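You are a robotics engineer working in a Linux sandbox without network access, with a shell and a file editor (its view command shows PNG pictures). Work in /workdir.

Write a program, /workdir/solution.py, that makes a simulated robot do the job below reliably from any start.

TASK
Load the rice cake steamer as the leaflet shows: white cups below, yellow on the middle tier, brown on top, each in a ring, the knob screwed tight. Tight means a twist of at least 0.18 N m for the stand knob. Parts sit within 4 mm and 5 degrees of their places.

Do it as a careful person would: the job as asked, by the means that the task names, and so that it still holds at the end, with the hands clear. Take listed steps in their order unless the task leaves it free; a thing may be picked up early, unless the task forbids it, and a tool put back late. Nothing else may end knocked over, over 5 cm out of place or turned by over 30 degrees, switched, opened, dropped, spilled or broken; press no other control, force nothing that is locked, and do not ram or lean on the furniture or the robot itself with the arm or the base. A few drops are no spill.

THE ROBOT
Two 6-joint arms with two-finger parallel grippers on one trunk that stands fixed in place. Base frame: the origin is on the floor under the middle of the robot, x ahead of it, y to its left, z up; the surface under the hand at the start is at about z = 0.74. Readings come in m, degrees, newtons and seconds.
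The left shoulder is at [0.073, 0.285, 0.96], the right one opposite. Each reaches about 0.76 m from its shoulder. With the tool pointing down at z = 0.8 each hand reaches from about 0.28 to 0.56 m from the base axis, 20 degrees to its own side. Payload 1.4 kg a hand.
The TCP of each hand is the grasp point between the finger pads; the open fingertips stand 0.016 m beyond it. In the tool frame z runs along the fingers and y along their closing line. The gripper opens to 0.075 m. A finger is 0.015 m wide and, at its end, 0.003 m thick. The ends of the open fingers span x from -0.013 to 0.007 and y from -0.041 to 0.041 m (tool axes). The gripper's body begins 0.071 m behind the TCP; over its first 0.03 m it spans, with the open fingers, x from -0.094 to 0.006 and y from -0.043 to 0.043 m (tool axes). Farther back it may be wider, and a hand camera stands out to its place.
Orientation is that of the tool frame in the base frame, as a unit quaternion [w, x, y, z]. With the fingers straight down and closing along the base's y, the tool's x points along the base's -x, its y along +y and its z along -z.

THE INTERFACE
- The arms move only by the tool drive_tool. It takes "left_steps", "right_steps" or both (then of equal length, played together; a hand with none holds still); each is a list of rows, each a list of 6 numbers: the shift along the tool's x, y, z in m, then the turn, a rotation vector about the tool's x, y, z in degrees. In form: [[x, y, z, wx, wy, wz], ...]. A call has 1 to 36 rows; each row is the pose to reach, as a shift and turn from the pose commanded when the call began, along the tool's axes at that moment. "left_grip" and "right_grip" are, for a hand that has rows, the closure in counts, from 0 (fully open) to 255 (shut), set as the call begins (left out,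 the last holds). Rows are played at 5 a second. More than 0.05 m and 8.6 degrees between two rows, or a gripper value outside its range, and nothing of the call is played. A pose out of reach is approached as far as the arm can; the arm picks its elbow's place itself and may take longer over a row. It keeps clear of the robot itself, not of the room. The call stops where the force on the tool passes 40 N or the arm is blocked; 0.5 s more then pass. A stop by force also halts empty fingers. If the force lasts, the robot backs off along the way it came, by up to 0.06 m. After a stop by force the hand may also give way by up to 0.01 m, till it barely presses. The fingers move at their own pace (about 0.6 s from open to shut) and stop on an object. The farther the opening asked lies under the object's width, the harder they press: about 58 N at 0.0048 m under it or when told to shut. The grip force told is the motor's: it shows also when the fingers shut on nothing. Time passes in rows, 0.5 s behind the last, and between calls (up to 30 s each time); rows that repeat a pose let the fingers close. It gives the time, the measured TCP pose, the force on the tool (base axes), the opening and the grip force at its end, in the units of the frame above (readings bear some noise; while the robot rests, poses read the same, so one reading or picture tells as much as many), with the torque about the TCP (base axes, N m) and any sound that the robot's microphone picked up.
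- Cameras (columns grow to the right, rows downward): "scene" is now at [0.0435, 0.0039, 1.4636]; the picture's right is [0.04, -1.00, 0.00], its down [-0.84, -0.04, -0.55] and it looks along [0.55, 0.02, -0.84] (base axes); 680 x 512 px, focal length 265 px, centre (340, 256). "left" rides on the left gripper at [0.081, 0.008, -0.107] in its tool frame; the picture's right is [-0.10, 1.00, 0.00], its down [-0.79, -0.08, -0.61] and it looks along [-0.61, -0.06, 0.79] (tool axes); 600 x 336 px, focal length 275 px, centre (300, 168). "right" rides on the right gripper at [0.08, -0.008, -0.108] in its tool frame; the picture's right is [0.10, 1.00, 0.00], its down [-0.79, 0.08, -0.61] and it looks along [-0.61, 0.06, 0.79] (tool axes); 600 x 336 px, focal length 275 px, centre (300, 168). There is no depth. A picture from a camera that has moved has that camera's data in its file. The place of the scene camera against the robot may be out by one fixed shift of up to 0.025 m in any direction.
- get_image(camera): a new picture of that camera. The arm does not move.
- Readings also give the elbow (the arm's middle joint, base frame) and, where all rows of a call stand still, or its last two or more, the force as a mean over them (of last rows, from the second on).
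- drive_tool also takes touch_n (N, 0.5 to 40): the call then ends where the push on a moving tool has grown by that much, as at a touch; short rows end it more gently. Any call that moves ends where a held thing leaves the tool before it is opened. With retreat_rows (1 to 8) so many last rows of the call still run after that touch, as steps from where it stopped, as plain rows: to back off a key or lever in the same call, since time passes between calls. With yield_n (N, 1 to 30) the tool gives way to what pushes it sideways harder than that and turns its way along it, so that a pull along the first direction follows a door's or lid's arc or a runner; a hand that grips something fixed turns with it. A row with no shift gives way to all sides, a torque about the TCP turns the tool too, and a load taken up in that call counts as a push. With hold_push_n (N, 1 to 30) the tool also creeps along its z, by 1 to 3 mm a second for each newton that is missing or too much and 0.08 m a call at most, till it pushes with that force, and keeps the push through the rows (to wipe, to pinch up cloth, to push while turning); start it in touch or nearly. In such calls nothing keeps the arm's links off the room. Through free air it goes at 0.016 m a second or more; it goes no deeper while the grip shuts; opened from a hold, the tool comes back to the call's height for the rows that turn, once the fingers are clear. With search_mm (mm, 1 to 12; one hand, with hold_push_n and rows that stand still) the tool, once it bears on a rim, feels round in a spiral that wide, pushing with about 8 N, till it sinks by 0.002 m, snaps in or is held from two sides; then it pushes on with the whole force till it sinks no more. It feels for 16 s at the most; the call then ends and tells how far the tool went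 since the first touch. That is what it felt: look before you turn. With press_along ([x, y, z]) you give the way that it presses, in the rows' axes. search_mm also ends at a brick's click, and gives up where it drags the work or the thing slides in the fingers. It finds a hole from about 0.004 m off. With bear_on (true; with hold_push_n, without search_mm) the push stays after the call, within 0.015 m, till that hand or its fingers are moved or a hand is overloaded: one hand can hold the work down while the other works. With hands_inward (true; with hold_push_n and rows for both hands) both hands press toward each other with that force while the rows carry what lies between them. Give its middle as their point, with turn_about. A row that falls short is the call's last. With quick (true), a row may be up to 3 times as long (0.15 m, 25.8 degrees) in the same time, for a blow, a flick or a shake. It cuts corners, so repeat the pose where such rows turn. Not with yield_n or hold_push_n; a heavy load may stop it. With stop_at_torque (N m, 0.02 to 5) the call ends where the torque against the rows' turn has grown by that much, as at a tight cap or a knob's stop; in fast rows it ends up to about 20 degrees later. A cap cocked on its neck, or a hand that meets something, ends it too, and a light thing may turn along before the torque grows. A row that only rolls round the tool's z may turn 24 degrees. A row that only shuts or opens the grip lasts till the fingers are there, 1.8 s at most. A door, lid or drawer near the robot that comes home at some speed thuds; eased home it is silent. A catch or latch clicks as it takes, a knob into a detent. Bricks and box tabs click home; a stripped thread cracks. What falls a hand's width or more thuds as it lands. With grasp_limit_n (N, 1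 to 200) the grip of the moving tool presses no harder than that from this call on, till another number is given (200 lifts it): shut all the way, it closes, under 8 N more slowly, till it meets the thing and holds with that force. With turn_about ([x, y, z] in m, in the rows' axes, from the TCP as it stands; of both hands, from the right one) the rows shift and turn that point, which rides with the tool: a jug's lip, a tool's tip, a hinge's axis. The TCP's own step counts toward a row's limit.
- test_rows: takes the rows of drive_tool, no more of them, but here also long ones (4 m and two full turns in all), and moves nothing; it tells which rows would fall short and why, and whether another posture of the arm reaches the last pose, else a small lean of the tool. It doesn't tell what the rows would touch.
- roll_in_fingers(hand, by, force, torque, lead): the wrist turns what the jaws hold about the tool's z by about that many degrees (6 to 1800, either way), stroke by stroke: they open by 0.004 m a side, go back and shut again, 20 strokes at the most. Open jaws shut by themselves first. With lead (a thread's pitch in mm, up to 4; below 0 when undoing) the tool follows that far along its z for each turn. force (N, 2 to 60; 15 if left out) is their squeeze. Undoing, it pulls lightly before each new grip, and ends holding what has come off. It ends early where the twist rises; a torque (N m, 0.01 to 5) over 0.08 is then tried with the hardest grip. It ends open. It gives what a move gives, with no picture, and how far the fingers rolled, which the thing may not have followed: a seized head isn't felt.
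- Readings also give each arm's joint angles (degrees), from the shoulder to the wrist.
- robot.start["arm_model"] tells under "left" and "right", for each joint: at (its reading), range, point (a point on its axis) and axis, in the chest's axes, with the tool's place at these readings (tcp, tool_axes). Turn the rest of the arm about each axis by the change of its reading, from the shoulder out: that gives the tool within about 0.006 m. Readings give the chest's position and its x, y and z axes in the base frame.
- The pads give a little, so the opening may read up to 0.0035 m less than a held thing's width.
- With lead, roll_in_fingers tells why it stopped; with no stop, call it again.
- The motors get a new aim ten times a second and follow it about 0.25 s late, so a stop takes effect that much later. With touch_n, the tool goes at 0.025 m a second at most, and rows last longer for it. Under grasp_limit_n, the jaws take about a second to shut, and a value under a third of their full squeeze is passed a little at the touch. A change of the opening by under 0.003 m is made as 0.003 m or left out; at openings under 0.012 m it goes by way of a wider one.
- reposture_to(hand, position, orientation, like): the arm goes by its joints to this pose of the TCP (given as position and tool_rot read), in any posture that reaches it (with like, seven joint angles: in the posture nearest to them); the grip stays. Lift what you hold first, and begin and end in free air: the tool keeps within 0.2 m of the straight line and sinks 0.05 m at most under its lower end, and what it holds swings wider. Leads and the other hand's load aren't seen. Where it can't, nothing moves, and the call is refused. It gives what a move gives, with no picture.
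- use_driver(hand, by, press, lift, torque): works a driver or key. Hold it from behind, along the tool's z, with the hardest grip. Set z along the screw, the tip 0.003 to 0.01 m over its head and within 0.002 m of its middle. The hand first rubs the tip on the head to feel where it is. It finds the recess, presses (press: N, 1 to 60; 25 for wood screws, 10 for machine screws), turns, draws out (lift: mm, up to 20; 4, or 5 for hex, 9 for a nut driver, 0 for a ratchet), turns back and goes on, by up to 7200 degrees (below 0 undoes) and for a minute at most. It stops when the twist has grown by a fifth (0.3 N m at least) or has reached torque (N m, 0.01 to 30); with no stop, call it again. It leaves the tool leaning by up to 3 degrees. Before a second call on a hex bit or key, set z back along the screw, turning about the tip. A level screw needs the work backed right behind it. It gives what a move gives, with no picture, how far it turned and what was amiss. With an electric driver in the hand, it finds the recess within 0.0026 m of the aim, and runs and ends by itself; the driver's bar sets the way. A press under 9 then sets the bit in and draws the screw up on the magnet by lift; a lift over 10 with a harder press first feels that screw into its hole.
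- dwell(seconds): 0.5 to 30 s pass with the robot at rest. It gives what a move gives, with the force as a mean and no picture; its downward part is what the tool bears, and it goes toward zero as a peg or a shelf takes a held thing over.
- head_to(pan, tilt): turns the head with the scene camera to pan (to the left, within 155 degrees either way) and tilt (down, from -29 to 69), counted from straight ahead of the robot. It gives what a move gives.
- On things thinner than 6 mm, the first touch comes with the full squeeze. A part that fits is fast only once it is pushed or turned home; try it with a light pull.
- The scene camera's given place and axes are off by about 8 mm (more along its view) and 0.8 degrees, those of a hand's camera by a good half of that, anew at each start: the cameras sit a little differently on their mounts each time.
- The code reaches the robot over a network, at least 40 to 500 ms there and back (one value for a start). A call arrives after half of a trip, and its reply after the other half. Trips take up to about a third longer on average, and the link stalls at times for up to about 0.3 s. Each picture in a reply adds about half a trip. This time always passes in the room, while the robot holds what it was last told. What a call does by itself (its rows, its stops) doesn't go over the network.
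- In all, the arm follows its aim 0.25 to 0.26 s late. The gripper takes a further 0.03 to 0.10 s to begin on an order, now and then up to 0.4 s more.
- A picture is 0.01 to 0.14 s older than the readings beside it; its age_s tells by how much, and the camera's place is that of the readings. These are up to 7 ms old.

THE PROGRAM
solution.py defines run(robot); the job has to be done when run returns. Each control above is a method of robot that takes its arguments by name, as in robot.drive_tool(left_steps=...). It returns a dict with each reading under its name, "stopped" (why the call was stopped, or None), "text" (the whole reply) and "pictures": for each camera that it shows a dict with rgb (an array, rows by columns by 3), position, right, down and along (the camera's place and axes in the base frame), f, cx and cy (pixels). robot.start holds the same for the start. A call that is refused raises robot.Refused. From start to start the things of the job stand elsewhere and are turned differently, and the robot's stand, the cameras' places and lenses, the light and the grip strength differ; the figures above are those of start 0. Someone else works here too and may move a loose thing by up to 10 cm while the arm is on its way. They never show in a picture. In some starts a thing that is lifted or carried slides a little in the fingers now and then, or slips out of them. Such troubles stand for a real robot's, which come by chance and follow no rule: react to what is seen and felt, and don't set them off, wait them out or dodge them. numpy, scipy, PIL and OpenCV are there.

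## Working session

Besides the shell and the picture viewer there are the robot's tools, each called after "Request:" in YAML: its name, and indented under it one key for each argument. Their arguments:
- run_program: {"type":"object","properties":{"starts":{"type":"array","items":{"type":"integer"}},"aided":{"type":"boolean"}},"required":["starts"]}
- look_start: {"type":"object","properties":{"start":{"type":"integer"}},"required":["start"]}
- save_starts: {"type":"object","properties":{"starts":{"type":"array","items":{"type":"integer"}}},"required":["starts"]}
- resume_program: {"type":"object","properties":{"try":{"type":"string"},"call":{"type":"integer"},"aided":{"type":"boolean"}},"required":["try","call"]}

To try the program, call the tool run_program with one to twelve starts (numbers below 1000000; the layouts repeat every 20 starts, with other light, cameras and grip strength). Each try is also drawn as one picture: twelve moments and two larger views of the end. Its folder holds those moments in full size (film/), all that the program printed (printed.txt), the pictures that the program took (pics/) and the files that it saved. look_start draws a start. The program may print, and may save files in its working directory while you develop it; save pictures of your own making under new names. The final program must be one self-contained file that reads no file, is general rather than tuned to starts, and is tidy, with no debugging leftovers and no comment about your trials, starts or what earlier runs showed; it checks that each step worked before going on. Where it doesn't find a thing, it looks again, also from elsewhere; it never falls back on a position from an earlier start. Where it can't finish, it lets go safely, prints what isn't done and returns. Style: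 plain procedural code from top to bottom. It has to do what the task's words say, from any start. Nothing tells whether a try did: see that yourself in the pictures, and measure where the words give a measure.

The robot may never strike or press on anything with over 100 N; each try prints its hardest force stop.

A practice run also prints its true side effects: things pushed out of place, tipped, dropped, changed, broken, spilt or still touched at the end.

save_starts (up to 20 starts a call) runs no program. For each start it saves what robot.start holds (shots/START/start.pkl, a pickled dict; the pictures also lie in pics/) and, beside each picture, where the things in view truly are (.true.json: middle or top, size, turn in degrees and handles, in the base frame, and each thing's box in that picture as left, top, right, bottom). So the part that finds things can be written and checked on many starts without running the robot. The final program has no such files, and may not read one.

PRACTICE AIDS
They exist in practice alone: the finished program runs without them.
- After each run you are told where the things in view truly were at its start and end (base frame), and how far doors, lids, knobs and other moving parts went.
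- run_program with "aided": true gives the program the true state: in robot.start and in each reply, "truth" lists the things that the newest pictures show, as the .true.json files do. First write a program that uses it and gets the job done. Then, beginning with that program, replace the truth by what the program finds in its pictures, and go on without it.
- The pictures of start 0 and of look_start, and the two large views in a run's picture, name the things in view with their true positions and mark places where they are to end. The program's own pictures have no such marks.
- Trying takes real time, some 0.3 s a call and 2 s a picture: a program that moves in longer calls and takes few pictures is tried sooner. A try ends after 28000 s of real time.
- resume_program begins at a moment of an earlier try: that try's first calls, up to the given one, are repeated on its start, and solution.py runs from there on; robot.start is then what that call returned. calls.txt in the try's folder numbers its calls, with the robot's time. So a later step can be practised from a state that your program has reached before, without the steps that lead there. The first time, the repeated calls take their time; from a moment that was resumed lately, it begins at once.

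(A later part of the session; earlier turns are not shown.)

```bash
cd /workdir; cat parts/40_move.py parts/50_calib.py
```

```text
# ---------------------------------------------------------------- moving

def read_place(reply, hand):
    w, x, y, z = reply[hand + "_tool_rot"]
    return np.array(reply[hand + "_position"]), Rotation.from_quat([x, y, z, w]).as_matrix()


def read_joints(reply, hand):
    """The motors' angles, refined by the finer reading of the TCP's place."""
    p, R = read_place(reply, hand)
    q = np.array(reply[hand + "_joint angles"])[[0, 1, 3, 4, 5, 6]] * [1, 1, 1, 1, -1, -1] + [0, 0, 0, 0, 90, 0]
    if hand == "left":
        q *= [-1, 1, 1, 1, -1, -1]
    places = forward(hand, q + np.vstack([np.zeros(6), 0.01 * np.eye(6)]))[0]
    slopes = (places[1:] - places[0]).T / 0.01
    return q + slopes.T @ np.linalg.solve(slopes @ slopes.T + 1e-6 * np.eye(3), p - places[0])


def new_arm(start, hand):
    q = read_joints(start, hand)
    p, R = forward(hand, q)
    view = make_view(start["pictures"][hand])
    mount = R.T @ (view["p"] - p), R.T @ view["R"]
    return {"hand": hand, "q": q, "aim": q, "aim_known": False, "errors": np.zeros(13), "told_mount": mount,
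            "mount": mount, "lag": JOINT_LAG.copy(), "nudge": 0.75 * JOINT_LAG, "opening": FULL_OPENING,
            "held": None, "reply": start}


def take_readings(job, reply):
    for hand, arm in job["arms"].items():
        q = read_joints(reply, hand)
        arm["aim"] = arm["aim"] if arm["aim_known"] else q
        arm.update(q=q - JOINT_GIVE * (arm["aim"] - q), opening=reply[hand + "_opening"], reply=reply)


def drive(job, arm, aims, opening=None, **options):
    """Play motor aims as rows. False where the robot cut the call short."""
    hand, aims = arm["hand"], list(aims)
    if opening is not None:
        options[hand + "_grip"] = int(np.clip(round(255 * (1 - opening / FULL_OPENING)), 0, 255))
    while aims:
        p0, R0 = forward(hand, arm["aim"])
        rows, last = [np.zeros(6)], arm["aim"]
        while aims and len(rows) <= 36 and np.linalg.norm(rows[-1][3:]) < 100:
            for share in (1, 0.5, 0.25, 0.1, 0.02):
                aim = last + share * (aims[0] - last)
                p, R = forward(hand, aim)
                row = np.r_[R0.T @ (p - p0), to_rotvec(R0.T @ R)]
                if np.linalg.norm((row - rows[-1])[:3]) < 0.049 and np.linalg.norm((row - rows[-1])[3:]) < 8.5:
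                    break
            if share == 1:
                aims.pop(0)
            rows.append(row)
            last = aim
        reply = job["robot"].drive_tool(**{hand + "_steps": np.array(rows[1:]).tolist()}, **options)
        cut_short = reply["stopped"] or "as far as the arm can" in reply["text"]
        arm.update(aim=last, aim_known=arm["aim_known"] and not cut_short)
        take_readings(job, reply)
        if cut_short:
            return False
    return True


def reset_aim(job, arm):
    """In free air, set the motors' aim to a known value."""
    q = np.clip(arm["q"], JOINT_LOW, JOINT_HIGH)
    p, R = forward(arm["hand"], q)
    x, y, z, w = Rotation.from_matrix(R).as_quat().tolist()
    try:
        reply = job["robot"].reposture_to(hand=arm["hand"], position=p.tolist(), orientation=[w, x, y, z])
    except job["robot"].Refused:
        return
    arm.update(aim=q, aim_known=not reply["stopped"])
    take_readings(job, reply)


def point_slopes(arm, point, q):
    """Where a point of the tool is, and how it moves with each joint."""
    p, R = true_place(arm, q + np.vstack([np.zeros(6), 0.01 * np.eye(6)]))
    places = p + R @ point
    return places[0], (places[1:] - places[0]) / 0.01


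def bearing_aim(arm, q):
    """The motor aims that bear the held thing, or press it down, at the angles q, friction aside."""
    held = arm["held"]
    if held is None:
        return q.copy()
    lift = WEIGHTS[held["kind"]] - held.get("press", 0)
    return q + JOINT_SOFTNESS * lift * np.degrees(point_slopes(arm, held["p"], q)[1][:, 2])


def lags(arm, q):
    """How far each joint stays behind its aim on its way back and forth; the shoulder's friction grows with the reach."""
    p, R = forward(arm["hand"], q)
    reach = flat_distance(p + R @ [-0.04, 0, -0.1], SHOULDER[arm["hand"]])
    return arm["lag"] * [1, (reach + 0.04) / 0.46, 1, 1, 1, 1]


def paced(arm, path):
    """Add rows to a path where the elbow is nearly straight: there the links catch up with the motors only slowly."""
    path = np.vstack([arm["q"], path])
    links = inverse(arm["hand"], *true_place(arm, path))
    bend = np.maximum(np.minimum(path[:, 2], links[:, 2]) - STRAIGHT_ELBOW, 10)
    change = abs(np.diff(links - path, axis=0)).max(1) + abs(np.diff(4.5 / np.sin(np.radians(bend))))
    rows = np.r_[0, np.cumsum(np.maximum(change, 1))]
    times = np.linspace(0, rows[-1], int(rows[-1] + 1.7))[1:]
    return np.stack([np.interp(times, rows, angles) for angles in path.T], 1)


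def follow(job, arm, path, opening=None, **options):
    """Follow motor angles, leading each joint by the lag that its friction causes."""
    path = paced(arm, path)
    steps = np.diff(np.vstack([arm["q"], path]), axis=0)
    lead, aims = np.clip(arm["aim"] - bearing_aim(arm, arm["q"]), *lags(arm, arm["q"])), []
    for q, step in zip(path, steps):
        lead = np.clip(lead + 6 * step, *lags(arm, q))
        aims.append(np.clip(bearing_aim(arm, q) + lead, JOINT_LOW - 1.5, JOINT_HIGH + 1.5))
    done = drive(job, arm, aims + aims[-1:] * 2, opening, **options)
    if done and arm["aim_known"] and arm["held"] is None and np.linalg.norm(steps.sum(0)) > 25:
        ratio = (arm["aim"] - arm["q"]) / lags(arm, arm["q"])
        slid = (np.outer([-1, 1], steps[-3:].sum(0)) > 0.5) & (ratio > 0)
        arm["lag"] = np.clip(arm["lag"] * (1 + 0.15 * slid * (ratio - 1)) / JOINT_LAG, 0.5, 1.7) * JOINT_LAG
    return done


def eased(start, end, rows):
    """Rows from start to end that begin and end gently."""
    pace = np.minimum(np.minimum(np.arange(rows) + 0.7, rows - np.arange(rows) - 0.6), 2.5)
    return start + (np.cumsum(pace) / pace.sum())[:, None] * (end - start)


def travel(job, arm, goal, opening=None):
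    """Go to a pose by a clear route, once the other arm is out of the way."""
    other = job["arms"]["left" if arm["hand"] == "right" else "right"]
    if goal is not PARK[arm["hand"]] and not park(job, other):
        return False
    if not arm["aim_known"]:
        reset_aim(job, arm)
    route = plan_route(job, arm, goal)
    if route is None:
        return False
    stride = 0.042 if arm["held"] is None else 0.032
    legs = [eased(a, b, int(leg_length(a, b) / stride + 2.8)) for a, b in zip(route, route[1:]) if leg_length(a, b) > 0.001]
    polar = np.vstack(legs + [route[-1]])
    return follow(job, arm, joints_for(arm, from_polar(arm["hand"], polar)), opening)


def straight(job, arm, goal, stride=0.012, opening=None):
    """Go to a nearby pose in a straight line."""
    start = true_pose(arm)
    goal = np.r_[goal[:3], start[3] + wrap(goal[3] - start[3]), goal[4:]]
    rows = int(max(np.linalg.norm(goal[:3] - start[:3]) / stride, np.linalg.norm(goal[3:] - start[3:]) / 5) + 2.5)
    return follow(job, arm, joints_for(arm, eased(start, goal, rows)), opening)


def slack(arm):
    """The motor aims that leave every joint where it is, in the middle of its friction."""
    return bearing_aim(arm, arm["q"]) + lags(arm, arm["q"]).mean(0)


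def landing(arm, point, q, z):
    """Where a point of the tool comes down to the height z if the shoulder alone lowers the arm."""
    place, slopes = point_slopes(arm, point, q)
    return place if z is None else place + slopes[1] * (z - place[2]) / slopes[1, 2]


def swung_up(arm, pose, height):
    """The pose from which the shoulder alone lowers the arm by this height to a given pose."""
    q = joints_for(arm, pose)
    q[1] += height / point_slopes(arm, GRIP_POINT, q)[1][1, 2]
    return pose_of(*true_place(arm, q))


def trim(job, arm, point, target, tolerance, sinking=False):
    """Bring a point of the tool over a target with the two wrist joints, each with a run-up against its friction."""
    for attempt in range(10):
        here, *moved = [landing(arm, point, arm["q"] + 0.1 * step, target[2] if sinking else None)[:2]
                        for step in np.vstack([np.zeros(6), np.eye(6)[3:5]])]
        if flat_distance(here, target) < tolerance * (1 + attempt // 3 / 2):
            return True
        slopes = (np.array(moved) - here) / 0.1
        change = np.linalg.solve(slopes.T, target[:2] - here)
        if abs(change).max() > 4.5:
            return False
        joints = 3 + np.flatnonzero(abs(change) * np.linalg.norm(slopes, axis=1) > tolerance / 2)
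        way, goal = np.sign(change[joints - 3]), arm["q"][joints] + change[joints - 3]
        side, back, final = (way > 0).astype(int), slack(arm), slack(arm)
        aim = bearing_aim(arm, arm["q"])[joints] + change[joints - 3]
        back[joints], final[joints] = aim - 1.3 * way + arm["lag"][1 - side, joints], aim + arm["nudge"][side, joints]
        if not drive(job, arm, [back] * 2 + [final] * 3):
            return False
        arm["nudge"][side, joints] += 0.6 * np.clip(goal - arm["q"][joints], -0.7, 0.7)
    return False


def sink(job, arm, point, z, beyond=0.8):
    """Lower the arm by its shoulder alone till a point of the tool is at the height z or rests on something."""
    for push in (beyond, beyond + 1.0):
        place, slopes = point_slopes(arm, point, arm["q"])
        start, shoulder, lag = slack(arm), bearing_aim(arm, arm["q"])[1], lags(arm, arm["q"])[1, 1]
        start[1] = max(arm["aim"][1], shoulder + 0.7 * lag)
        end = np.r_[start[0], shoulder + (z - place[2]) / slopes[1, 2] + lag + push, start[2:]]
        if not drive(job, arm, list(np.linspace(start, end, 6)) + [end]) or point_slopes(arm, point, arm["q"])[0][2] < z + 0.002:
            break
    return point_slopes(arm, point, arm["q"])[0]


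def settle(job, arm):
    """Wait till the arm is at rest."""
    for _ in range(5):
        before = true_place(arm)[0]
        take_readings(job, job["robot"].dwell(seconds=0.5))
        if np.linalg.norm(true_place(arm)[0] - before) < 0.0003:
            break


def look(job, arm):
    """A picture from the resting hand's camera, placed where that camera really is."""
    settle(job, arm)
    view = make_view(job["robot"].get_image(camera=arm["hand"])["pictures"][arm["hand"]])
    p, R = true_place(arm)
    return dict(view, p=p + R @ arm["mount"][0], R=R @ arm["mount"][1], q=arm["q"])


def look_from_head(job):
    view = make_view(job["robot"].get_image(camera="scene")["pictures"]["scene"])
    return dict(view, p=view["p"] + job["head_error"][:3], R=from_rotvec(job["head_error"][3:]) @ view["R"])


def park(job, arm):
    return np.linalg.norm(true_pose(arm)[:3] - PARK[arm["hand"]][:3]) < 0.03 or travel(job, arm, PARK[arm["hand"]])


# ---------------------------------------------------------------- the table, seen from the head

def table_map(view, z):
    """The picture laid out on the table's grid, as if all that it shows were at height z."""
    X, Y = np.meshgrid(GRID_X, GRID_Y, indexing="ij")
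    return sample(view["rgb"], project(view, np.stack([X, Y, np.full(X.shape, z)], -1)))


def map_room(job, view):
    """Find the mat, the foot of the leaflet behind it and the limit to the right."""
    image = cv2.GaussianBlur(table_map(view, MAT_Z), (0, 0), 1)
    lit = image.mean(2) > 20
    job["cast"] = np.median(warmth(image)[lit & (warmth(image) < np.percentile(warmth(image)[lit], 3) + 0.2)]) + 0.66
    warm = warmth(image) - job["cast"]
    rows, columns = np.nonzero(ndimage.binary_opening((warm < -0.42) & lit, disc(4)))
    if len(rows) < 5000:
        return False
    blue = GRID_X[rows] + 1j * GRID_Y[columns]
    boxes = [(w, np.percentile((blue / w).real, [0.4, 99.6]), np.percentile((blue / w).imag, [0.2, 99.8]))
             for w in np.exp(1j * np.radians(np.arange(-15, 15.1, 0.5)))]
    w, (near, far), (right, left) = min(boxes, key=lambda box: np.ptp(box[1]) * np.ptp(box[2]))
    grid = (GRID_X[:, None] + 1j * GRID_Y) / w
    job["mat"] = np.minimum.reduce([grid.real - near, far - grid.real, grid.imag - right, left - grid.imag])
    job["front"] = w, near
    job["wall"] = (w * (near + 1j * right)).imag - 0.3
    pale = (abs(warm) < 0.35) & lit & (grid.real > far + 0.02) & (grid.imag > right) & (grid.imag < left)
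    pale = ndimage.binary_opening(ndimage.binary_closing(pale, disc(2)), np.ones((8, 35)))
    job["back"] = ndimage.minimum_filter1d(np.where(pale.any(0), GRID_X[pale.argmax(0)], 1.0), 41)
    return True


def steel_discs(job, view, count):
    """The rough middles of the plates: grey discs on a coloured ground."""
    image = table_map(view, MAT_Z + 0.01)
    grey = ((abs(warmth(image) - job["cast"]) < 0.3) & (image.mean(2) > 0.75 * np.median(image.mean(2)[job["mat"] > 0]))).astype(np.float32)
    inner, outer = np.pad(disc(38), 12).astype(np.float32), disc(50).astype(np.float32)
    outer[np.pad(disc(45), 5) > 0] = 0
    score = cv2.filter2D(grey, -1, inner / inner.sum() - outer / outer.sum()) * (job["mat"] > -0.04)
    middles = []
    while len(middles) < count and score.max() > 0.4:
        i, j = np.unravel_index(score.argmax(), score.shape)
        middles.append(np.array([GRID_X[i], GRID_Y[j], MAT_Z + 0.01]))
        cv2.circle(score, (int(j), int(i)), 70, 0, -1)
    return middles


def post_contrast(view, middle):
    """How clearly a thin bar rises from a plate's middle."""
    foot, tip = project(view, middle + np.outer([0.06, 0.135], UP))
    across = np.array([tip[1] - foot[1], foot[0] - tip[0]]) / np.linalg.norm(tip - foot)
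    unit = view["f"] * POST_R / np.linalg.norm(middle + 0.1 * UP - view["p"])
    strip = sample(view["rgb"], np.linspace(foot, tip, 24)[:, None] + np.outer(np.arange(-12, 13) * unit / 2, across))
    bend = np.linalg.norm(strip[:, 4:-4] - (strip[:, :-8] + strip[:, 8:]) / 2, axis=2)
    return float(np.percentile(bend[:, 4:-4], 30, axis=0).max())


# ---------------------------------------------------------------- calibration

def viewpoint(job, arm, target, distance=0.2, heading=None, tilt=None):
    """A free pose from which the hand's camera sees the target in front of its fingers."""
    hand = arm["hand"]
    toward = bearing(target - SHOULDER[hand])
    grid = np.stack(np.meshgrid(toward + np.arange(-105, 106, 15.0), np.arange(-20, 46, 10.0), [0.0],
                                distance * np.array([1, 1.2, 1.45, 1.75, 2.1])), -1).reshape(-1, 4)
    R = axes_of(np.c_[np.zeros((len(grid), 3)), grid[:, :3]])
    sight = np.array([-0.4, 0, 0.917])
    poses = np.c_[target - (R @ sight) * grid[:, 3:] - R @ arm["mount"][0], grid[:, :3]]
    cost = grid[:, 3] / distance * 60 + abs(grid[:, 1] - (5 if tilt is None else tilt))
    cost += abs(wrap(grid[:, 0] - (true_pose(arm)[3] if heading is None else toward + heading))) * (0.1 if heading is None else 0.6)
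    cost += 1.5 * np.maximum(60 - joints_for(arm, poses)[:, 2], 0)
    fit = (joint_room(arm, poses) > 5) & (np.hypot(*(poses[:, :2] - SHOULDER[hand][:2]).T) > 0.2)
    poses, cost = poses[fit], cost[fit]
    if len(poses):
        fit = clearance(job, arm, poses, body_points(arm), obstacles(job)) > job["doubt"]
        poses, cost = poses[fit], cost[fit]
    return poses[cost.argmin()] if len(poses) else None


def sighting(view, found, **labels):
    """A plate's pose in the camera's axes, weighted by how well it is known."""
    to_camera = np.kron(np.eye(2), view["R"].T)
    cov = to_camera @ found["cov"] @ to_camera.T
    if "hand" in labels:
        cov += np.diag([0.0005] * 3 + [0.002] * 3) ** 2
    return dict(labels, p=view["R"].T @ (found["p"] - view["p"]), R=view["R"].T @ found["R"],
                weight=np.linalg.cholesky(np.linalg.inv(cov)).T)


def adjust(job, head, sightings, mounts, plates):
    """Fit the joints' offsets, the cameras' mounts and the plates' poses to all sightings."""
    def mount_of(hand, x):
        place, axes = job["arms"][hand]["told_mount"]
        return place + x[:3], from_rotvec(x[3:]) @ axes

    def misfit(x):
        arms, head_error, poses = dict(zip(HANDS, x[:38].reshape(2, 19))), x[38:44], x[44:].reshape(-1, 6)
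        rows = []
        for seen in sightings:
            if "hand" in seen:
                p, R = real_forward(seen["hand"], arms[seen["hand"]], seen["q"])
                place, axes = mount_of(seen["hand"], arms[seen["hand"]][13:])
                p, R = p + R @ place, R @ axes
            else:
                p, R = head["p"] + head_error[:3], from_rotvec(head_error[3:]) @ head["R"]
            pose = poses[seen["plate"]]
            plate = from_rotvec([*pose[3:5], 0]) @ turn(2, pose[5])
            plate = plate @ turn(2, 90 * np.round(bearing((plate.T @ R @ seen["R"])[:, 0]) / 90))
            rows.append(seen["weight"] @ np.r_[R.T @ (pose[:3] - p) - seen["p"], cv2.Rodrigues(R.T @ plate @ seen["R"].T)[0][:, 0]])
        for hand, errors in arms.items():
            tips, ahead = np.array([[0.0055, 0.0388, 0.016], [0.0055, -0.0388, 0.016]]), np.array([0.0, 30, 90, 60, 0, 0])
            (place, axes), (seen_place, seen_axes) = mount_of(hand, errors[13:]), mount_of(hand, mounts[hand])
            rows += [(errors[:10] - [0, 0, 0, 0, 0, 0, 0.45, 0.7, 0, 0]) / [1, 0.8, 1, 4, 4, 4, 0.2, 0.3, 0.7, 0.7], errors[16:] / 0.4,
                     (real_forward(hand, errors, ahead)[0] - forward(hand, ahead)[0]) / 0.003,
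                     ((tips - place) @ axes - (tips - seen_place) @ seen_axes).ravel() / 0.0004]
        rows += [head_error / [0.015, 0.015, 0.015, 0.7, 0.7, 0.7],
                 (poses[0, 2:5] - [MAT_Z + STAND_PLATE_H, 0, 0]) / [0.0005, 0.05, 0.05]]
        return np.concatenate(rows)

    start = np.concatenate([np.r_[job["arms"][h]["errors"], mounts[h]] for h in HANDS] + [job["head_error"]]
                           + [np.r_[plate["p"], 0, 0, bearing(plate["R"][:, 0])] for plate in plates])
    scale = np.concatenate([[1] * 10 + [0.003] * 6 + [1] * 3] * 2 + [[0.003] * 3 + [1] * 3] * (1 + len(plates)))
    x = least_squares(misfit, start, x_scale=scale, max_nfev=8).x
    fit = least_squares(misfit, x, x_scale=scale, loss="soft_l1", f_scale=2, max_nfev=8)
    for hand, errors in zip(HANDS, fit.x[:38].reshape(2, 19)):
        job["arms"][hand].update(errors=errors[:13], mount=mount_of(hand, errors[13:]))
    job["head_error"] = fit.x[38:44]
    for plate, pose in zip(plates, fit.x[44:].reshape(-1, 6)):
        plate.update(p=pose[:3], R=from_rotvec([*pose[3:5], 0]) @ turn(2, pose[5]))
    return np.linalg.norm(fit.fun[:6 * len(sightings)].reshape(-1, 6), axis=1)


def calibrate(job):
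    """Find the plates, and use them to learn where the hands and cameras really are."""
    job["head_error"] = np.zeros(6)
    for arm in job["arms"].values():
        park(job, arm)
        arm.update(errors=np.zeros(13), mount=arm["told_mount"])
    head = look_from_head(job)
    middles = steel_discs(job, head, 3) if map_room(job, head) else []
    if len(middles) < 3:
        return False
    middles.sort(key=lambda middle: -post_contrast(head, middle))
    plates, sightings = [], []
    for index, middle in enumerate(middles):
        p = onto_plane(head, project(head, middle), UP * (MAT_Z + (PLATE_THICK if index else STAND_PLATE_H)))
        plates.append({"kind": "tier", "p": p, "R": np.eye(3)})
        seen = find_plate(head, p, reach=0.02)
        if seen:
            sightings.append(sighting(head, seen, plate=index))
            plates[-1]["R"] = seen["R"]
    job.update(top=plates[0], things=plates[1:], doubt=0.035, clutter=[(*plates[0]["p"][:2], 0.03, MAT_Z + 0.17), (0.4, 0.0, 1.0, MAT_Z + 0.05)])
    mounts = {}
    for hand, arm in job["arms"].items():
        views = [make_view(job["robot"].start["pictures"][hand])]
        tour = [(0, -50, 0), (0, 0, 25), (0, 50, 0), (0, 0, -10)] + [(1, -60, 10), (2, 60, -10)] * (hand == "left")
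        for index, heading, tilt in tour:
            pose = viewpoint(job, arm, plates[index]["p"], 0.24, heading, tilt)
            if pose is not None and travel(job, arm, pose):
                views.append(look(job, arm))
                for number, plate in enumerate(plates):
                    seen = find_plate(views[-1], plate["p"], reach=0.08, least=9)
                    if seen:
                        sightings.append(sighting(views[-1], seen, plate=number, hand=hand, q=views[-1]["q"]))
        park(job, arm)
        mounts[hand], contrast = find_mount(arm, views)
        if contrast < 0.1 or sum(seen.get("hand") == hand for seen in sightings) < 2:
            return False
    misses = adjust(job, head, sightings, mounts, plates)
    job.update(doubt=0.022, clutter=[])
    return misses.max() < 12
```

```bash
cd /workdir; cat parts/55_find.py parts/60_plan.py
```

```text
# ---------------------------------------------------------------- finding the loose things

def on_table(job):
    """The part of the grid where loose things can be."""
    grid = np.dstack(np.meshgrid(GRID_X, GRID_Y, indexing="ij"))
    return (job["mat"] > -0.25) & (grid[..., 0] < job["back"] - 0.02) & (from_front(job, grid) > -0.035)


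def batter_colour(view, cup):
    """The colour inside a cup, or None where it is no batter's."""
    inside = cup["p"] + np.vstack([circle(r, 0, 12) for r in (0.004, 0.009, 0.014)]) @ cup["R"].T
    rgb = sample(view["rgb"], project(view, inside)[None])[0] + 6
    tints = np.log(rgb[:, :2] / rgb[:, 1:]) * [2, 1]
    gaps = np.linalg.norm(TINTS * [2, 1] - np.median(tints, 0), axis=2).min(0)
    uneven = np.percentile(np.linalg.norm(tints - np.median(tints, 0), axis=1), 70)
    too_dark = gaps.argmin() == 0 and np.median(rgb) < 0.9 * np.median(view["rgb"])
    return None if gaps.min() + 2 * uneven > 0.7 or too_dark else COLOURS[gaps.argmin()]


def darkness(view, knobs):
    """How much darker the picture is at each of these places than all round it."""
    def brightness(radius):
        return sample(view["rgb"].max(2) + 5, project(view, knobs[:, None] + circle(radius, -0.012, 10)))

    return 1 - np.percentile(brightness(0.006), 40, axis=1) / np.maximum(np.percentile(brightness(0.034), 35, axis=1), 1)


def resting_poses(job, height):
    """Every pose in which a thing can stand: on the mat, on the table, or leaning over the mat's edge."""
    X, Y = np.meshgrid(GRID_X, GRID_Y, indexing="ij")
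    mat, outward = job["mat"], -np.dstack(np.gradient(job["mat"], GRID))
    centres, axes = [], []
    for where, z, slope in ((mat > -0.01, MAT_Z, 0), (mat < -0.01, TABLE_Z, 0), (abs(mat + 0.02) < 0.025, 0.745, 0.38)):
        where &= on_table(job)
        centres.append(np.c_[X[where], Y[where], np.full(where.sum(), z + height)])
        axes.append(np.c_[slope * outward[where], np.ones(where.sum())])
    axes = np.vstack(axes)
    return np.vstack(centres), axes / np.linalg.norm(axes, axis=1)[:, None]


def in_sight(job, view, points):
    """Which of the points lie in the picture, and neither on a plate nor behind the loaded stand."""
    pixels = project(view, points)
    seen = ((pixels > 8) & (pixels < np.array(view["rgb"].shape[1::-1]) - 8)).all(1)
    for tier in job["things"]:
        if tier["kind"] == "tier":
            seen &= np.hypot(*(points - tier["p"]).T[:2]) > PLATE_R + 0.005
    for z in np.linspace(MAT_Z + 0.025, job["top"]["p"][2] + (CUP_H if job["filled"] else 0.008), 4):
        seen &= np.hypot(*(onto_plane(view, pixels, UP * z) - job["top"]["p"]).T[:2]) > PLATE_R
    return seen


def table_poses(job, view, kind):
    """The resting poses of a cup or the knob that a picture could show."""
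    centres, axes = resting_poses(job, HEIGHTS[kind])
    seen = in_sight(job, view, centres)
    return centres[seen], axes[seen]


def stand_poses(job):
    """Poses in which a cup may come to rest on the top plate, clear of the filled rings: upright or leaning."""
    g = np.arange(-0.09, 0.09, 0.003)
    places = job["top"]["p"] + np.array([(x, y, CUP_H) for x in g for y in g if 0.025 < np.hypot(x, y) < 0.09])
    for ring in job["filled"]:
        places = places[np.hypot(*(places - ring_place(job, ring)).T[:2]) > 0.03]
    axes = np.vstack([UP, circle(0.3, 0.954, 8), circle(0.6, 0.8, 10)])
    return np.vstack([places + UP * (0.001 + 0.017 * np.hypot(*axis[:2])) for axis in axes]), np.repeat(axes, len(places), 0)


def find_loose(view, kind, centres, axes):
    """The cups or knobs that a picture seems to show in or near any of these poses, the likeliest first."""
    seen = (facing(view, centres, axes) > SIDE_ON) & (np.linalg.norm(view["p"] - centres, axis=1) < (0.4 if "q" in view else 1.5))
    centres, axes, found = centres[seen], axes[seen], []
    marks = np.full(len(centres) + 1, -1.0)
    for i in range(0, len(centres), 8000):
        part = slice(i, min(i + 8000, len(centres)))
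        marks[part] = outline_marks(view, kind, centres[part], axes[part], "q" in view, 24)
        if kind == "knob":
            marks[part] *= np.clip(darkness(view, centres[part]) / 0.4, 0, 1)
    for _ in range(22 if kind == "cup" else 4):
        best = marks.argmax()
        if marks[best] < 0.15:
            break
        marks[:-1][np.hypot(*(centres - centres[best]).T[:2]) < 0.04] = -1
        thing = fit_outline(view, kind, centres[best], axes_along(axes[best]), 0.003, 3 if axes[best, 2] > 0.99 else 8)
        thing["colour"] = batter_colour(view, thing) if kind == "cup" else None
        if (thing["colour"] or kind == "knob") and shows_batter(view, thing["p"], thing["R"]):
            found.append(thing)
    return sorted(found, key=lambda thing: -thing["mark"])


def beyond_fingers(view, points):
    """Which points are close to a hand's camera, in the part of its picture that the hand does not cover."""
    pixels = project(view, points)
    inside = ((pixels > 20) & (pixels < [2 * view["c"][0] - 20, view["c"][1] - 15])).all(1)
    return inside & (np.linalg.norm(view["p"] - points, axis=1) < 0.33)


def find_leaning(job, view):
    """An unlisted cup that a close picture shows leaning away from the camera, its batter out of sight, or None."""
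    centres, axes = table_poses(job, view, "cup")
    fit = beyond_fingers(view, centres) & (facing(view, centres, axes) < 2 * SIDE_ON) & (axes[:, 2] < 0.99)
    for cup in loose(job, "cup"):
        fit &= np.hypot(*(centres - cup["p"]).T[:2]) > 0.04
    if not fit.any():
        return None
    best = np.flatnonzero(fit)[whole_parts(view, centres[fit], axes[fit], True, 12)[0].mean(2).min(0).argmax()]
    cup = fit_outline(view, "cup", centres[best], axes_along(axes[best]), 0.003, 8, whole=True)
    weakest = whole_parts(view, cup["p"][None], cup["R"][None, :, 2], False, 24)[0].mean(2).min()
    return cup if cup["mark"] > FAIR and weakest > 0.2 else None


def find_fallen(job, view):
    """The cup that a close picture shows most clearly lying on its side, on the table or on the top plate, or None."""
    X, Y = np.meshgrid(GRID_X[::2], GRID_Y[::2], indexing="ij")
    mat, plate = job["mat"][::2, ::2], job["top"]["p"]
    ground = np.where(np.hypot(X - plate[0], Y - plate[1]) < PLATE_R, plate[2] + 0.002, np.where(mat > -0.004, MAT_Z, TABLE_Z))
    middles = np.dstack([X, Y, ground + 0.021])[on_table(job)[::2, ::2]]
    middles = middles[beyond_fingers(view, middles)]
    middles = middles[in_sight(job, view, middles) | (middles[:, 2] > MAT_Z + 0.03)]
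    if len(middles) == 0:
        return None
    small = {"rgb": cv2.pyrDown(view["rgb"]), "f": view["f"] / 2, "c": view["c"] / 2, "p": view["p"], "R": view["R"]}
    axes, found = circle(0.983, 0.182, 16), []
    marks = np.array([whole_marks(small, middles + CUP_H / 2 * axis, axis, True, 12) for axis in axes])
    for _ in range(8):
        way, best = np.unravel_index(marks.argmax(), marks.shape)
        marks[:, np.hypot(*(middles - middles[best]).T[:2]) < 0.025] = -1
        cup = fit_outline(view, "cup", middles[best] + CUP_H / 2 * axes[way], axes_along(axes[way]), 0.003, 8)
        rim = onto_plane(view, project(view, middle_of(cup)), middles[best] - 0.007 * UP) + CUP_H / 2 * UP
        standing = fit_outline(view, "cup", rim, np.eye(3), [0.008, 0.008, 0.004], 2)
        if cup["mark"] > max(FAIR + 0.03, standing["mark"] - 0.03) and abs(lean(cup["R"]) - 80) < 14:
            found.append(cup)
    return max(found, key=lambda cup: cup["mark"], default=None)


def loose(job, kind, colour=None):
    return [thing for thing in job["things"] if thing["kind"] == kind and colour in (None, thing.get("colour"))]


def is_fallen(thing):
    return thing["kind"] == "cup" and lean(thing["R"]) > FALLEN


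def forget(job, thing):
    job["things"] = [other for other in job["things"] if other is not thing]


def cups_left(job, colour):
    """How many cups of a colour have yet to go on the stand."""
    level = COLOURS.index(colour)
    return 0 if level < job["level"] else 4 - len(job["filled"]) * (level == job["level"])


def missing(job):
    """What has yet to go on the stand and is not listed on the table."""
    cups = [colour for colour in COLOURS if len(loose(job, "cup", colour)) < cups_left(job, colour)]
    return cups + ["knob"] * (not loose(job, "knob")) + ["tier"] * (len(loose(job, "tier")) < 2 - job["level"])


def notice(job, view, kinds=("cup",)):
    """Bring the list of loose things up to date with a picture. True if it shows one that was not listed there."""
    fresh = False
    for kind in kinds:
        for seen in find_loose(view, kind, *table_poses(job, view, kind)):
            near = [thing for thing in job["things"] if thing["kind"] != "tier" and flat_distance(thing["p"], seen["p"]) < 0.035]
            if seen["mark"] > SURE and not near and not (kind == "knob" and loose(job, "knob")):
                job["things"].append(seen)
                fresh = True
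            elif seen["mark"] > 0.6 and near and np.linalg.norm(seen["p"] - view["p"]) < 0.3:
                if near[0].get("colour") == seen["colour"] and not is_fallen(near[0]):
                    near[0].update(p=seen["p"], R=seen["R"], lost=False)
    return fresh


def list_cup(job, cup):
    """List a cup, if one was found, as the next of those missing, in place of any listed there."""
    if cup is not None:
        for other in loose(job, "cup"):
            if flat_distance(middle_of(other), middle_of(cup)) < 0.03:
                forget(job, other)
        job["things"] += [dict(cup, colour=colour) for colour in missing(job)[:1] if colour in COLOURS]


def notice_stray(job, view):
    """List a cup that a close picture shows out of its ring on the stand, or on its side."""
    colour = COLOURS[job["level"]]
    strays = [cup for cup in find_loose(view, "cup", *stand_poses(job)) if cup["mark"] > SURE and cup["colour"] == colour
              and all(flat_distance(cup["p"], ring_place(job, ring)) > 0.025 for ring in job["filled"])]
    list_cup(job, strays[0] if strays else find_fallen(job, view))


def notice_tier(job, view, place):
    """List a tier that a close picture shows near a place, unless it is listed already."""
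    for reach in (0.04, 0.11):
        seen = find_plate(view, np.r_[place[:2], MAT_Z], reach=reach, spread=[0.05, 0.05, 0.01], least=9)
        if seen and seen["p"][2] < MAT_Z + 0.015 and all(flat_distance(seen["p"], plate["p"]) > 0.1 for plate in [job["top"]] + loose(job, "tier")):
            job["things"].append({"kind": "tier", "p": seen["p"], "R": seen["R"]})


def look_at(job, target, distance=0.22, heading=None, tilt=None):
    """A close picture of a place from the nearer hand that can see it, or None."""
    for hand in sorted(HANDS, key=lambda hand: flat_distance(SHOULDER[hand], target)):
        pose = viewpoint(job, job["arms"][hand], target, distance, heading, tilt)
        if pose is not None and travel(job, job["arms"][hand], pose, FULL_OPENING):
            return look(job, job["arms"][hand])
    return None


def search_places(job, first):
    """Places all over the mat and along its edges: those near a given place first, or else those beyond the other cups."""
    X, Y = np.meshgrid(GRID_X[30::65], GRID_Y[30::80], indexing="ij")
    near = (job["mat"][30::65, 30::80] > -0.09) & (X < job["back"][30::80])
    middle = np.mean([thing["p"] for thing in job["things"] if thing["kind"] != "tier"] or [job["top"]["p"]], 0) + [0.2, 0, 0]
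    return sorted(np.c_[X[near], Y[near], np.full(near.sum(), MAT_Z + 0.02)], key=lambda p: flat_distance(p, (first + [middle])[0]))


def see_top(job, view):
    """Correct the top plate's pose by a picture. False if the picture does not show enough of it."""
    top = job["top"]
    for reach, spread, holes in ((0.012, 0.003, 5), (0.11, 0.03, 9)):
        seen = find_plate(view, top["p"], top["R"], reach, [spread, spread, 0.0015], 0.7, holes)
        if seen and abs(seen["p"][2] - top["p"][2]) < 0.006 and (seen["holes"] >= 9 or abs(bearing((top["R"].T @ seen["R"])[:, 0])) < 3):
            top.update(p=seen["p"], R=turn(2, bearing(seen["R"][:, 0])))
            return True
    return False


def find_stand(job, arm):
    """Look for the stand from high up all round its last place, without tilting what the hand holds."""
    heading, tilt, side = to_polar(arm["hand"], true_pose(arm))[3:] if arm["held"] else np.zeros(3)
    places = np.r_[job["top"]["p"][:2], 0.975] + np.vstack([circle(0.09, 0, 5), circle(0.19, 0, 7)])
    poses = [np.r_[p, bearing(p - SHOULDER[arm["hand"]]) + heading, tilt, side] for p in places]
    poses.sort(key=lambda pose: flat_distance(pose[:3] + axes_of(pose) @ [-0.08, 0, 0.16], job["top"]["p"]))
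    found, clutter = False, job["clutter"]
    if true_pose(arm)[2] < 0.95:
        rise(job, arm, 0.96 - true_pose(arm)[2])
    job["clutter"] = clutter + [(*job["top"]["p"][:2], 0.11, POST_TOP)]
    for pose in poses:
        if not found and joint_room(arm, pose) > 2 and travel(job, arm, pose):
            found = see_top(job, look(job, arm))
    job["clutter"] = clutter
    return found


def keep_hidden(job, former):
    """List again what the head does not show, where there is no doubt about it. Gives the places of the rest."""
    unseen = [thing for thing in former if all(flat_distance(thing["p"], other["p"]) > 0.025 for other in job["things"])]
    for kind, colour, count in [("knob", None, 1)] + [("cup", colour, cups_left(job, colour)) for colour in COLOURS]:
        alike = [thing for thing in unseen if thing["kind"] == kind and thing.get("colour") == colour]
        if len(alike) + len(loose(job, kind, colour)) == count:
            job["things"] += [thing for thing in alike if not thing.get("lost")]
    unseen.sort(key=lambda thing: not thing.get("lost"))
    return [thing["p"] for thing in unseen if not any(thing is other for other in job["things"])]


def survey(job):
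    """List the loose things anew: from the head, and from the hands for whatever the head does not show."""
    for arm in job["arms"].values():
        park(job, arm)
    head = look_from_head(job)
    if job["surveys"] and not see_top(job, head):
        find_stand(job, job["arms"][min(HANDS, key=lambda hand: flat_distance(SHOULDER[hand], job["top"]["p"]))])
    discs = [p for p in steel_discs(job, head, 3) if flat_distance(p, job["top"]["p"]) > 0.13]
    former = job["things"]
    kept = [tier for tier in loose(job, "tier") if any(flat_distance(p, tier["p"]) < 0.02 for p in discs) and not tier.get("lost")]
    kept += [cup for cup in former if is_fallen(cup) and not cup.get("lost")]
    job.update(things=kept, stale=False, surveys=job["surveys"] + 1, clutter=[(0.4, 0.0, 1.0, MAT_Z + 0.05)])
    notice(job, head, ("cup", "knob"))
    likely = [p for p in discs * ("tier" in missing(job)) if all(flat_distance(p, tier["p"]) > 0.025 for tier in loose(job, "tier"))]
    likely += keep_hidden(job, former)
    for count, place in enumerate(likely + likely[:1] * 2 + search_places(job, likely), job["surveys"]):
        view = look_at(job, place, heading=(-60, 0, 60)[count % 3], tilt=-10) if missing(job) else None
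        if view is not None:
            if "tier" in missing(job):
                notice_tier(job, view, place)
            notice(job, view, ("cup", "knob"))
            if set(missing(job)) & set(COLOURS):
                list_cup(job, find_leaning(job, view))
            if job["surveys"] > 1 and set(missing(job)) & set(COLOURS):
                notice_stray(job, view)
    job["clutter"] = []
    return not missing(job)


# ---------------------------------------------------------------- choosing a grip

def pose_at(point, angles, tool_point=GRIP_POINT):
    """The poses with these angles that put a point of the tool at a point of the room."""
    angles = np.asarray(angles, float)
    R = axes_of(np.concatenate([np.zeros(angles.shape), angles], -1))
    return np.concatenate([point - R @ tool_point, angles], -1)


def rate_poses(job, arm, poses, opening, skip=None, lift=HOVER):
    """A mark for each working pose, from its room to move and its gap to other things; under 0 is unfit."""
    marks, points, cylinders = np.full(len(poses), -9.0), hand_points(arm["hand"], opening), obstacles(job, skip)
    room = np.minimum(joint_room(arm, poses), joint_room(arm, raised(poses, lift)) + 1)
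    fit, tips = room > 0, points[:, 2] > -0.005
    if fit.any():
        gap = np.minimum(clearance(job, arm, poses[fit], points[~tips], cylinders),
                         clearance(job, arm, raised(poses[fit], 0.008), points[tips], cylinders))
        marks[fit] = np.minimum(np.minimum(room[fit] / 10, 1), np.minimum((gap - 0.002) / 0.01, 1))
    return marks


def rate_grips(job, arm, poses, opening, skip=None, lift=HOVER):
    """As rate_poses, but marked down: an awkward hand, a camera over the robot's own base, a pose like one that has failed."""
    marks = rate_poses(job, arm, poses, opening, skip, lift)
    heading, tilt = wrap(poses[:, 3] - bearing(poses - np.r_[SHOULDER[arm["hand"]], 0, 0, 0])), poses[:, 4]
    favour = 1 - abs(heading) / 900 - abs(tilt - 5) / 150 - 0.3 * (tilt > 35)
    favour *= np.where((poses[:, :3] + axes_of(poses) @ arm["mount"][0])[:, 0] < 0.17, 0.3, 1)
    for hand, pose in job["failures"]:
        alike = (np.linalg.norm(poses[:, :3] - pose[:3], axis=1) < 0.02) & (hand == arm["hand"])
        favour *= 1 - alike * np.where(abs(wrap(poses[:, 3] - pose[3])) + abs(tilt - pose[4]) < 30, 0.5, 0.1)
    return marks * np.where(marks > 0, np.maximum(favour, 0.01), 1)


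def grip_table(job, arm, point, opening, skip=None, lift=HOVER):
    """Poses that grip at a point, and their marks, in rows of one tilt and columns of one heading."""
    tilt, heading = np.meshgrid(TILTS, HEADINGS, indexing="ij")
    poses = pose_at(point, np.dstack([bearing(point - SHOULDER[arm["hand"]]) + heading, tilt, 0 * tilt]))
    return poses, rate_grips(job, arm, poses.reshape(-1, 6), opening, skip, lift).reshape(tilt.shape)


def best_grips(job, arm, point, kind, thing=None, lift=HOVER):
    """For each tilt, the best pose for taking or leaving a thing that is gripped at this point, and its mark."""
    poses, marks = grip_table(job, arm, point, OPENINGS[kind], thing, lift)
    return poses[np.arange(len(TILTS)), marks.argmax(1)], marks.max(1)


def any_grip(job, arm, thing):
    """The best angles to grip a thing across its width however it lies, so that the hand can right it, and their mark."""
    heading, tilt = (grid.ravel() for grid in np.meshgrid(np.arange(0, 360, 6.0), np.arange(-180, 180, 5.0)))
    angles = pose_of(np.zeros(3), thing["R"] @ turn(2, heading) @ turn(1, -tilt) @ DOWN)[:, 3:]
    fit = (angles[:, 1] >= TILTS[0]) & (angles[:, 1] <= TILTS[-1] + 11) & (abs(angles[:, 2]) < 13)
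    marks = rate_grips(job, arm, pose_at(grip_place(thing), angles[fit]), OPENINGS[thing["kind"]], thing)
    marks *= (1 - abs(angles[fit, 2]) / 60) / (1 + (np.maximum(abs(tilt[fit] - 10) - 25, 0) / 30) ** 2)
    return angles[fit][marks.argmax()], marks.max()


def grip_place(thing):
    return thing["p"] + GRIP_HEIGHTS[thing["kind"]] * thing["R"][:, 2]


def standing_grip(kind, spot):
    """Where a thing is gripped that stands upright on a spot."""
    return spot + UP * (HEIGHTS[kind] + GRIP_HEIGHTS[kind])


def best_pair(takes, leaves):
    """The mark of the best tilt for taking a thing and leaving it, and the angles for both."""
    marks = np.minimum(takes[1], leaves[1])
    return marks.max(), takes[0][marks.argmax(), 3:], leaves[0][marks.argmax(), 3:]


def spot_cost(job, spot, near):
    """A place's distance from a given one, and more for lying close to the table's front edge."""
    return flat_distance(spot, near) + 2 * max(0.08 - from_front(job, spot), 0)


def free_spots(job, near, radius, count):
    """Clear places of some radius on the mat, the nearest to a given place first."""
    X, Y = np.meshgrid(GRID_X[::12], GRID_Y[::12], indexing="ij")
    room = job["mat"][::12, ::12] - 0.012
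    for x, y, size, _ in obstacles(job):
        room = np.minimum(room, np.hypot(X - x, Y - y) - size - 0.02)
    spots = np.c_[X[room > radius], Y[room > radius], np.full((room > radius).sum(), MAT_Z)]
    return sorted(spots, key=lambda spot: spot_cost(job, spot, near))[:count]


def plan_move(job, things, seats):
    """The best move of one of these things to one of the seats {name: place}, or to a stop on the mat, or None.

    It is (arm, thing, angles to take it, angles to leave it, the seat's name or None, the place).
    """
    if not things:
        return None
    kind, arms = things[0]["kind"], job["arms"]
    takes = {(hand, i): best_grips(job, arms[hand], grip_place(thing), kind, thing) for hand in HANDS for i, thing in enumerate(things)}
    leaves = {(hand, name): best_grips(job, arms[hand], standing_grip(kind, seat), kind, lift=0.035) for hand in HANDS for name, seat in seats.items()}
    ease = {name: max(leaves[hand, name][1].max() for hand in HANDS) for name in seats}
    options = []
    for (hand, i), take in takes.items():
        for name, seat in seats.items():
            mark, first, last = best_pair(take, leaves[hand, name])
            if mark > max(0.1, min(0.45, 0.8 * ease[name], 0.8 * max(takes[h, i][1].max() for h in HANDS))):
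                options.append((mark - 1.5 * ease[name], (arms[hand], things[i], first, last, name, seat)))
    for spot in [] if options else free_spots(job, np.array([0.42, 0.02]), CUP_R, 40):
        there = {hand: best_grips(job, arms[hand], standing_grip(kind, spot), kind) for hand in HANDS}
        onward = max(best_pair(there[hand], leave)[0] for (hand, _), leave in leaves.items())
        for (hand, i), take in takes.items():
            mark, first, last = best_pair(take, there[hand])
            if min(mark, onward) > 0:
                options.append((min(mark, onward) + 0.2 * (mark + onward), (arms[hand], things[i], first, last, None, spot)))
        if options and max(option[0] for option in options) > 0.95:
            break
    return max(options, key=lambda option: option[0])[1] if options else None
```

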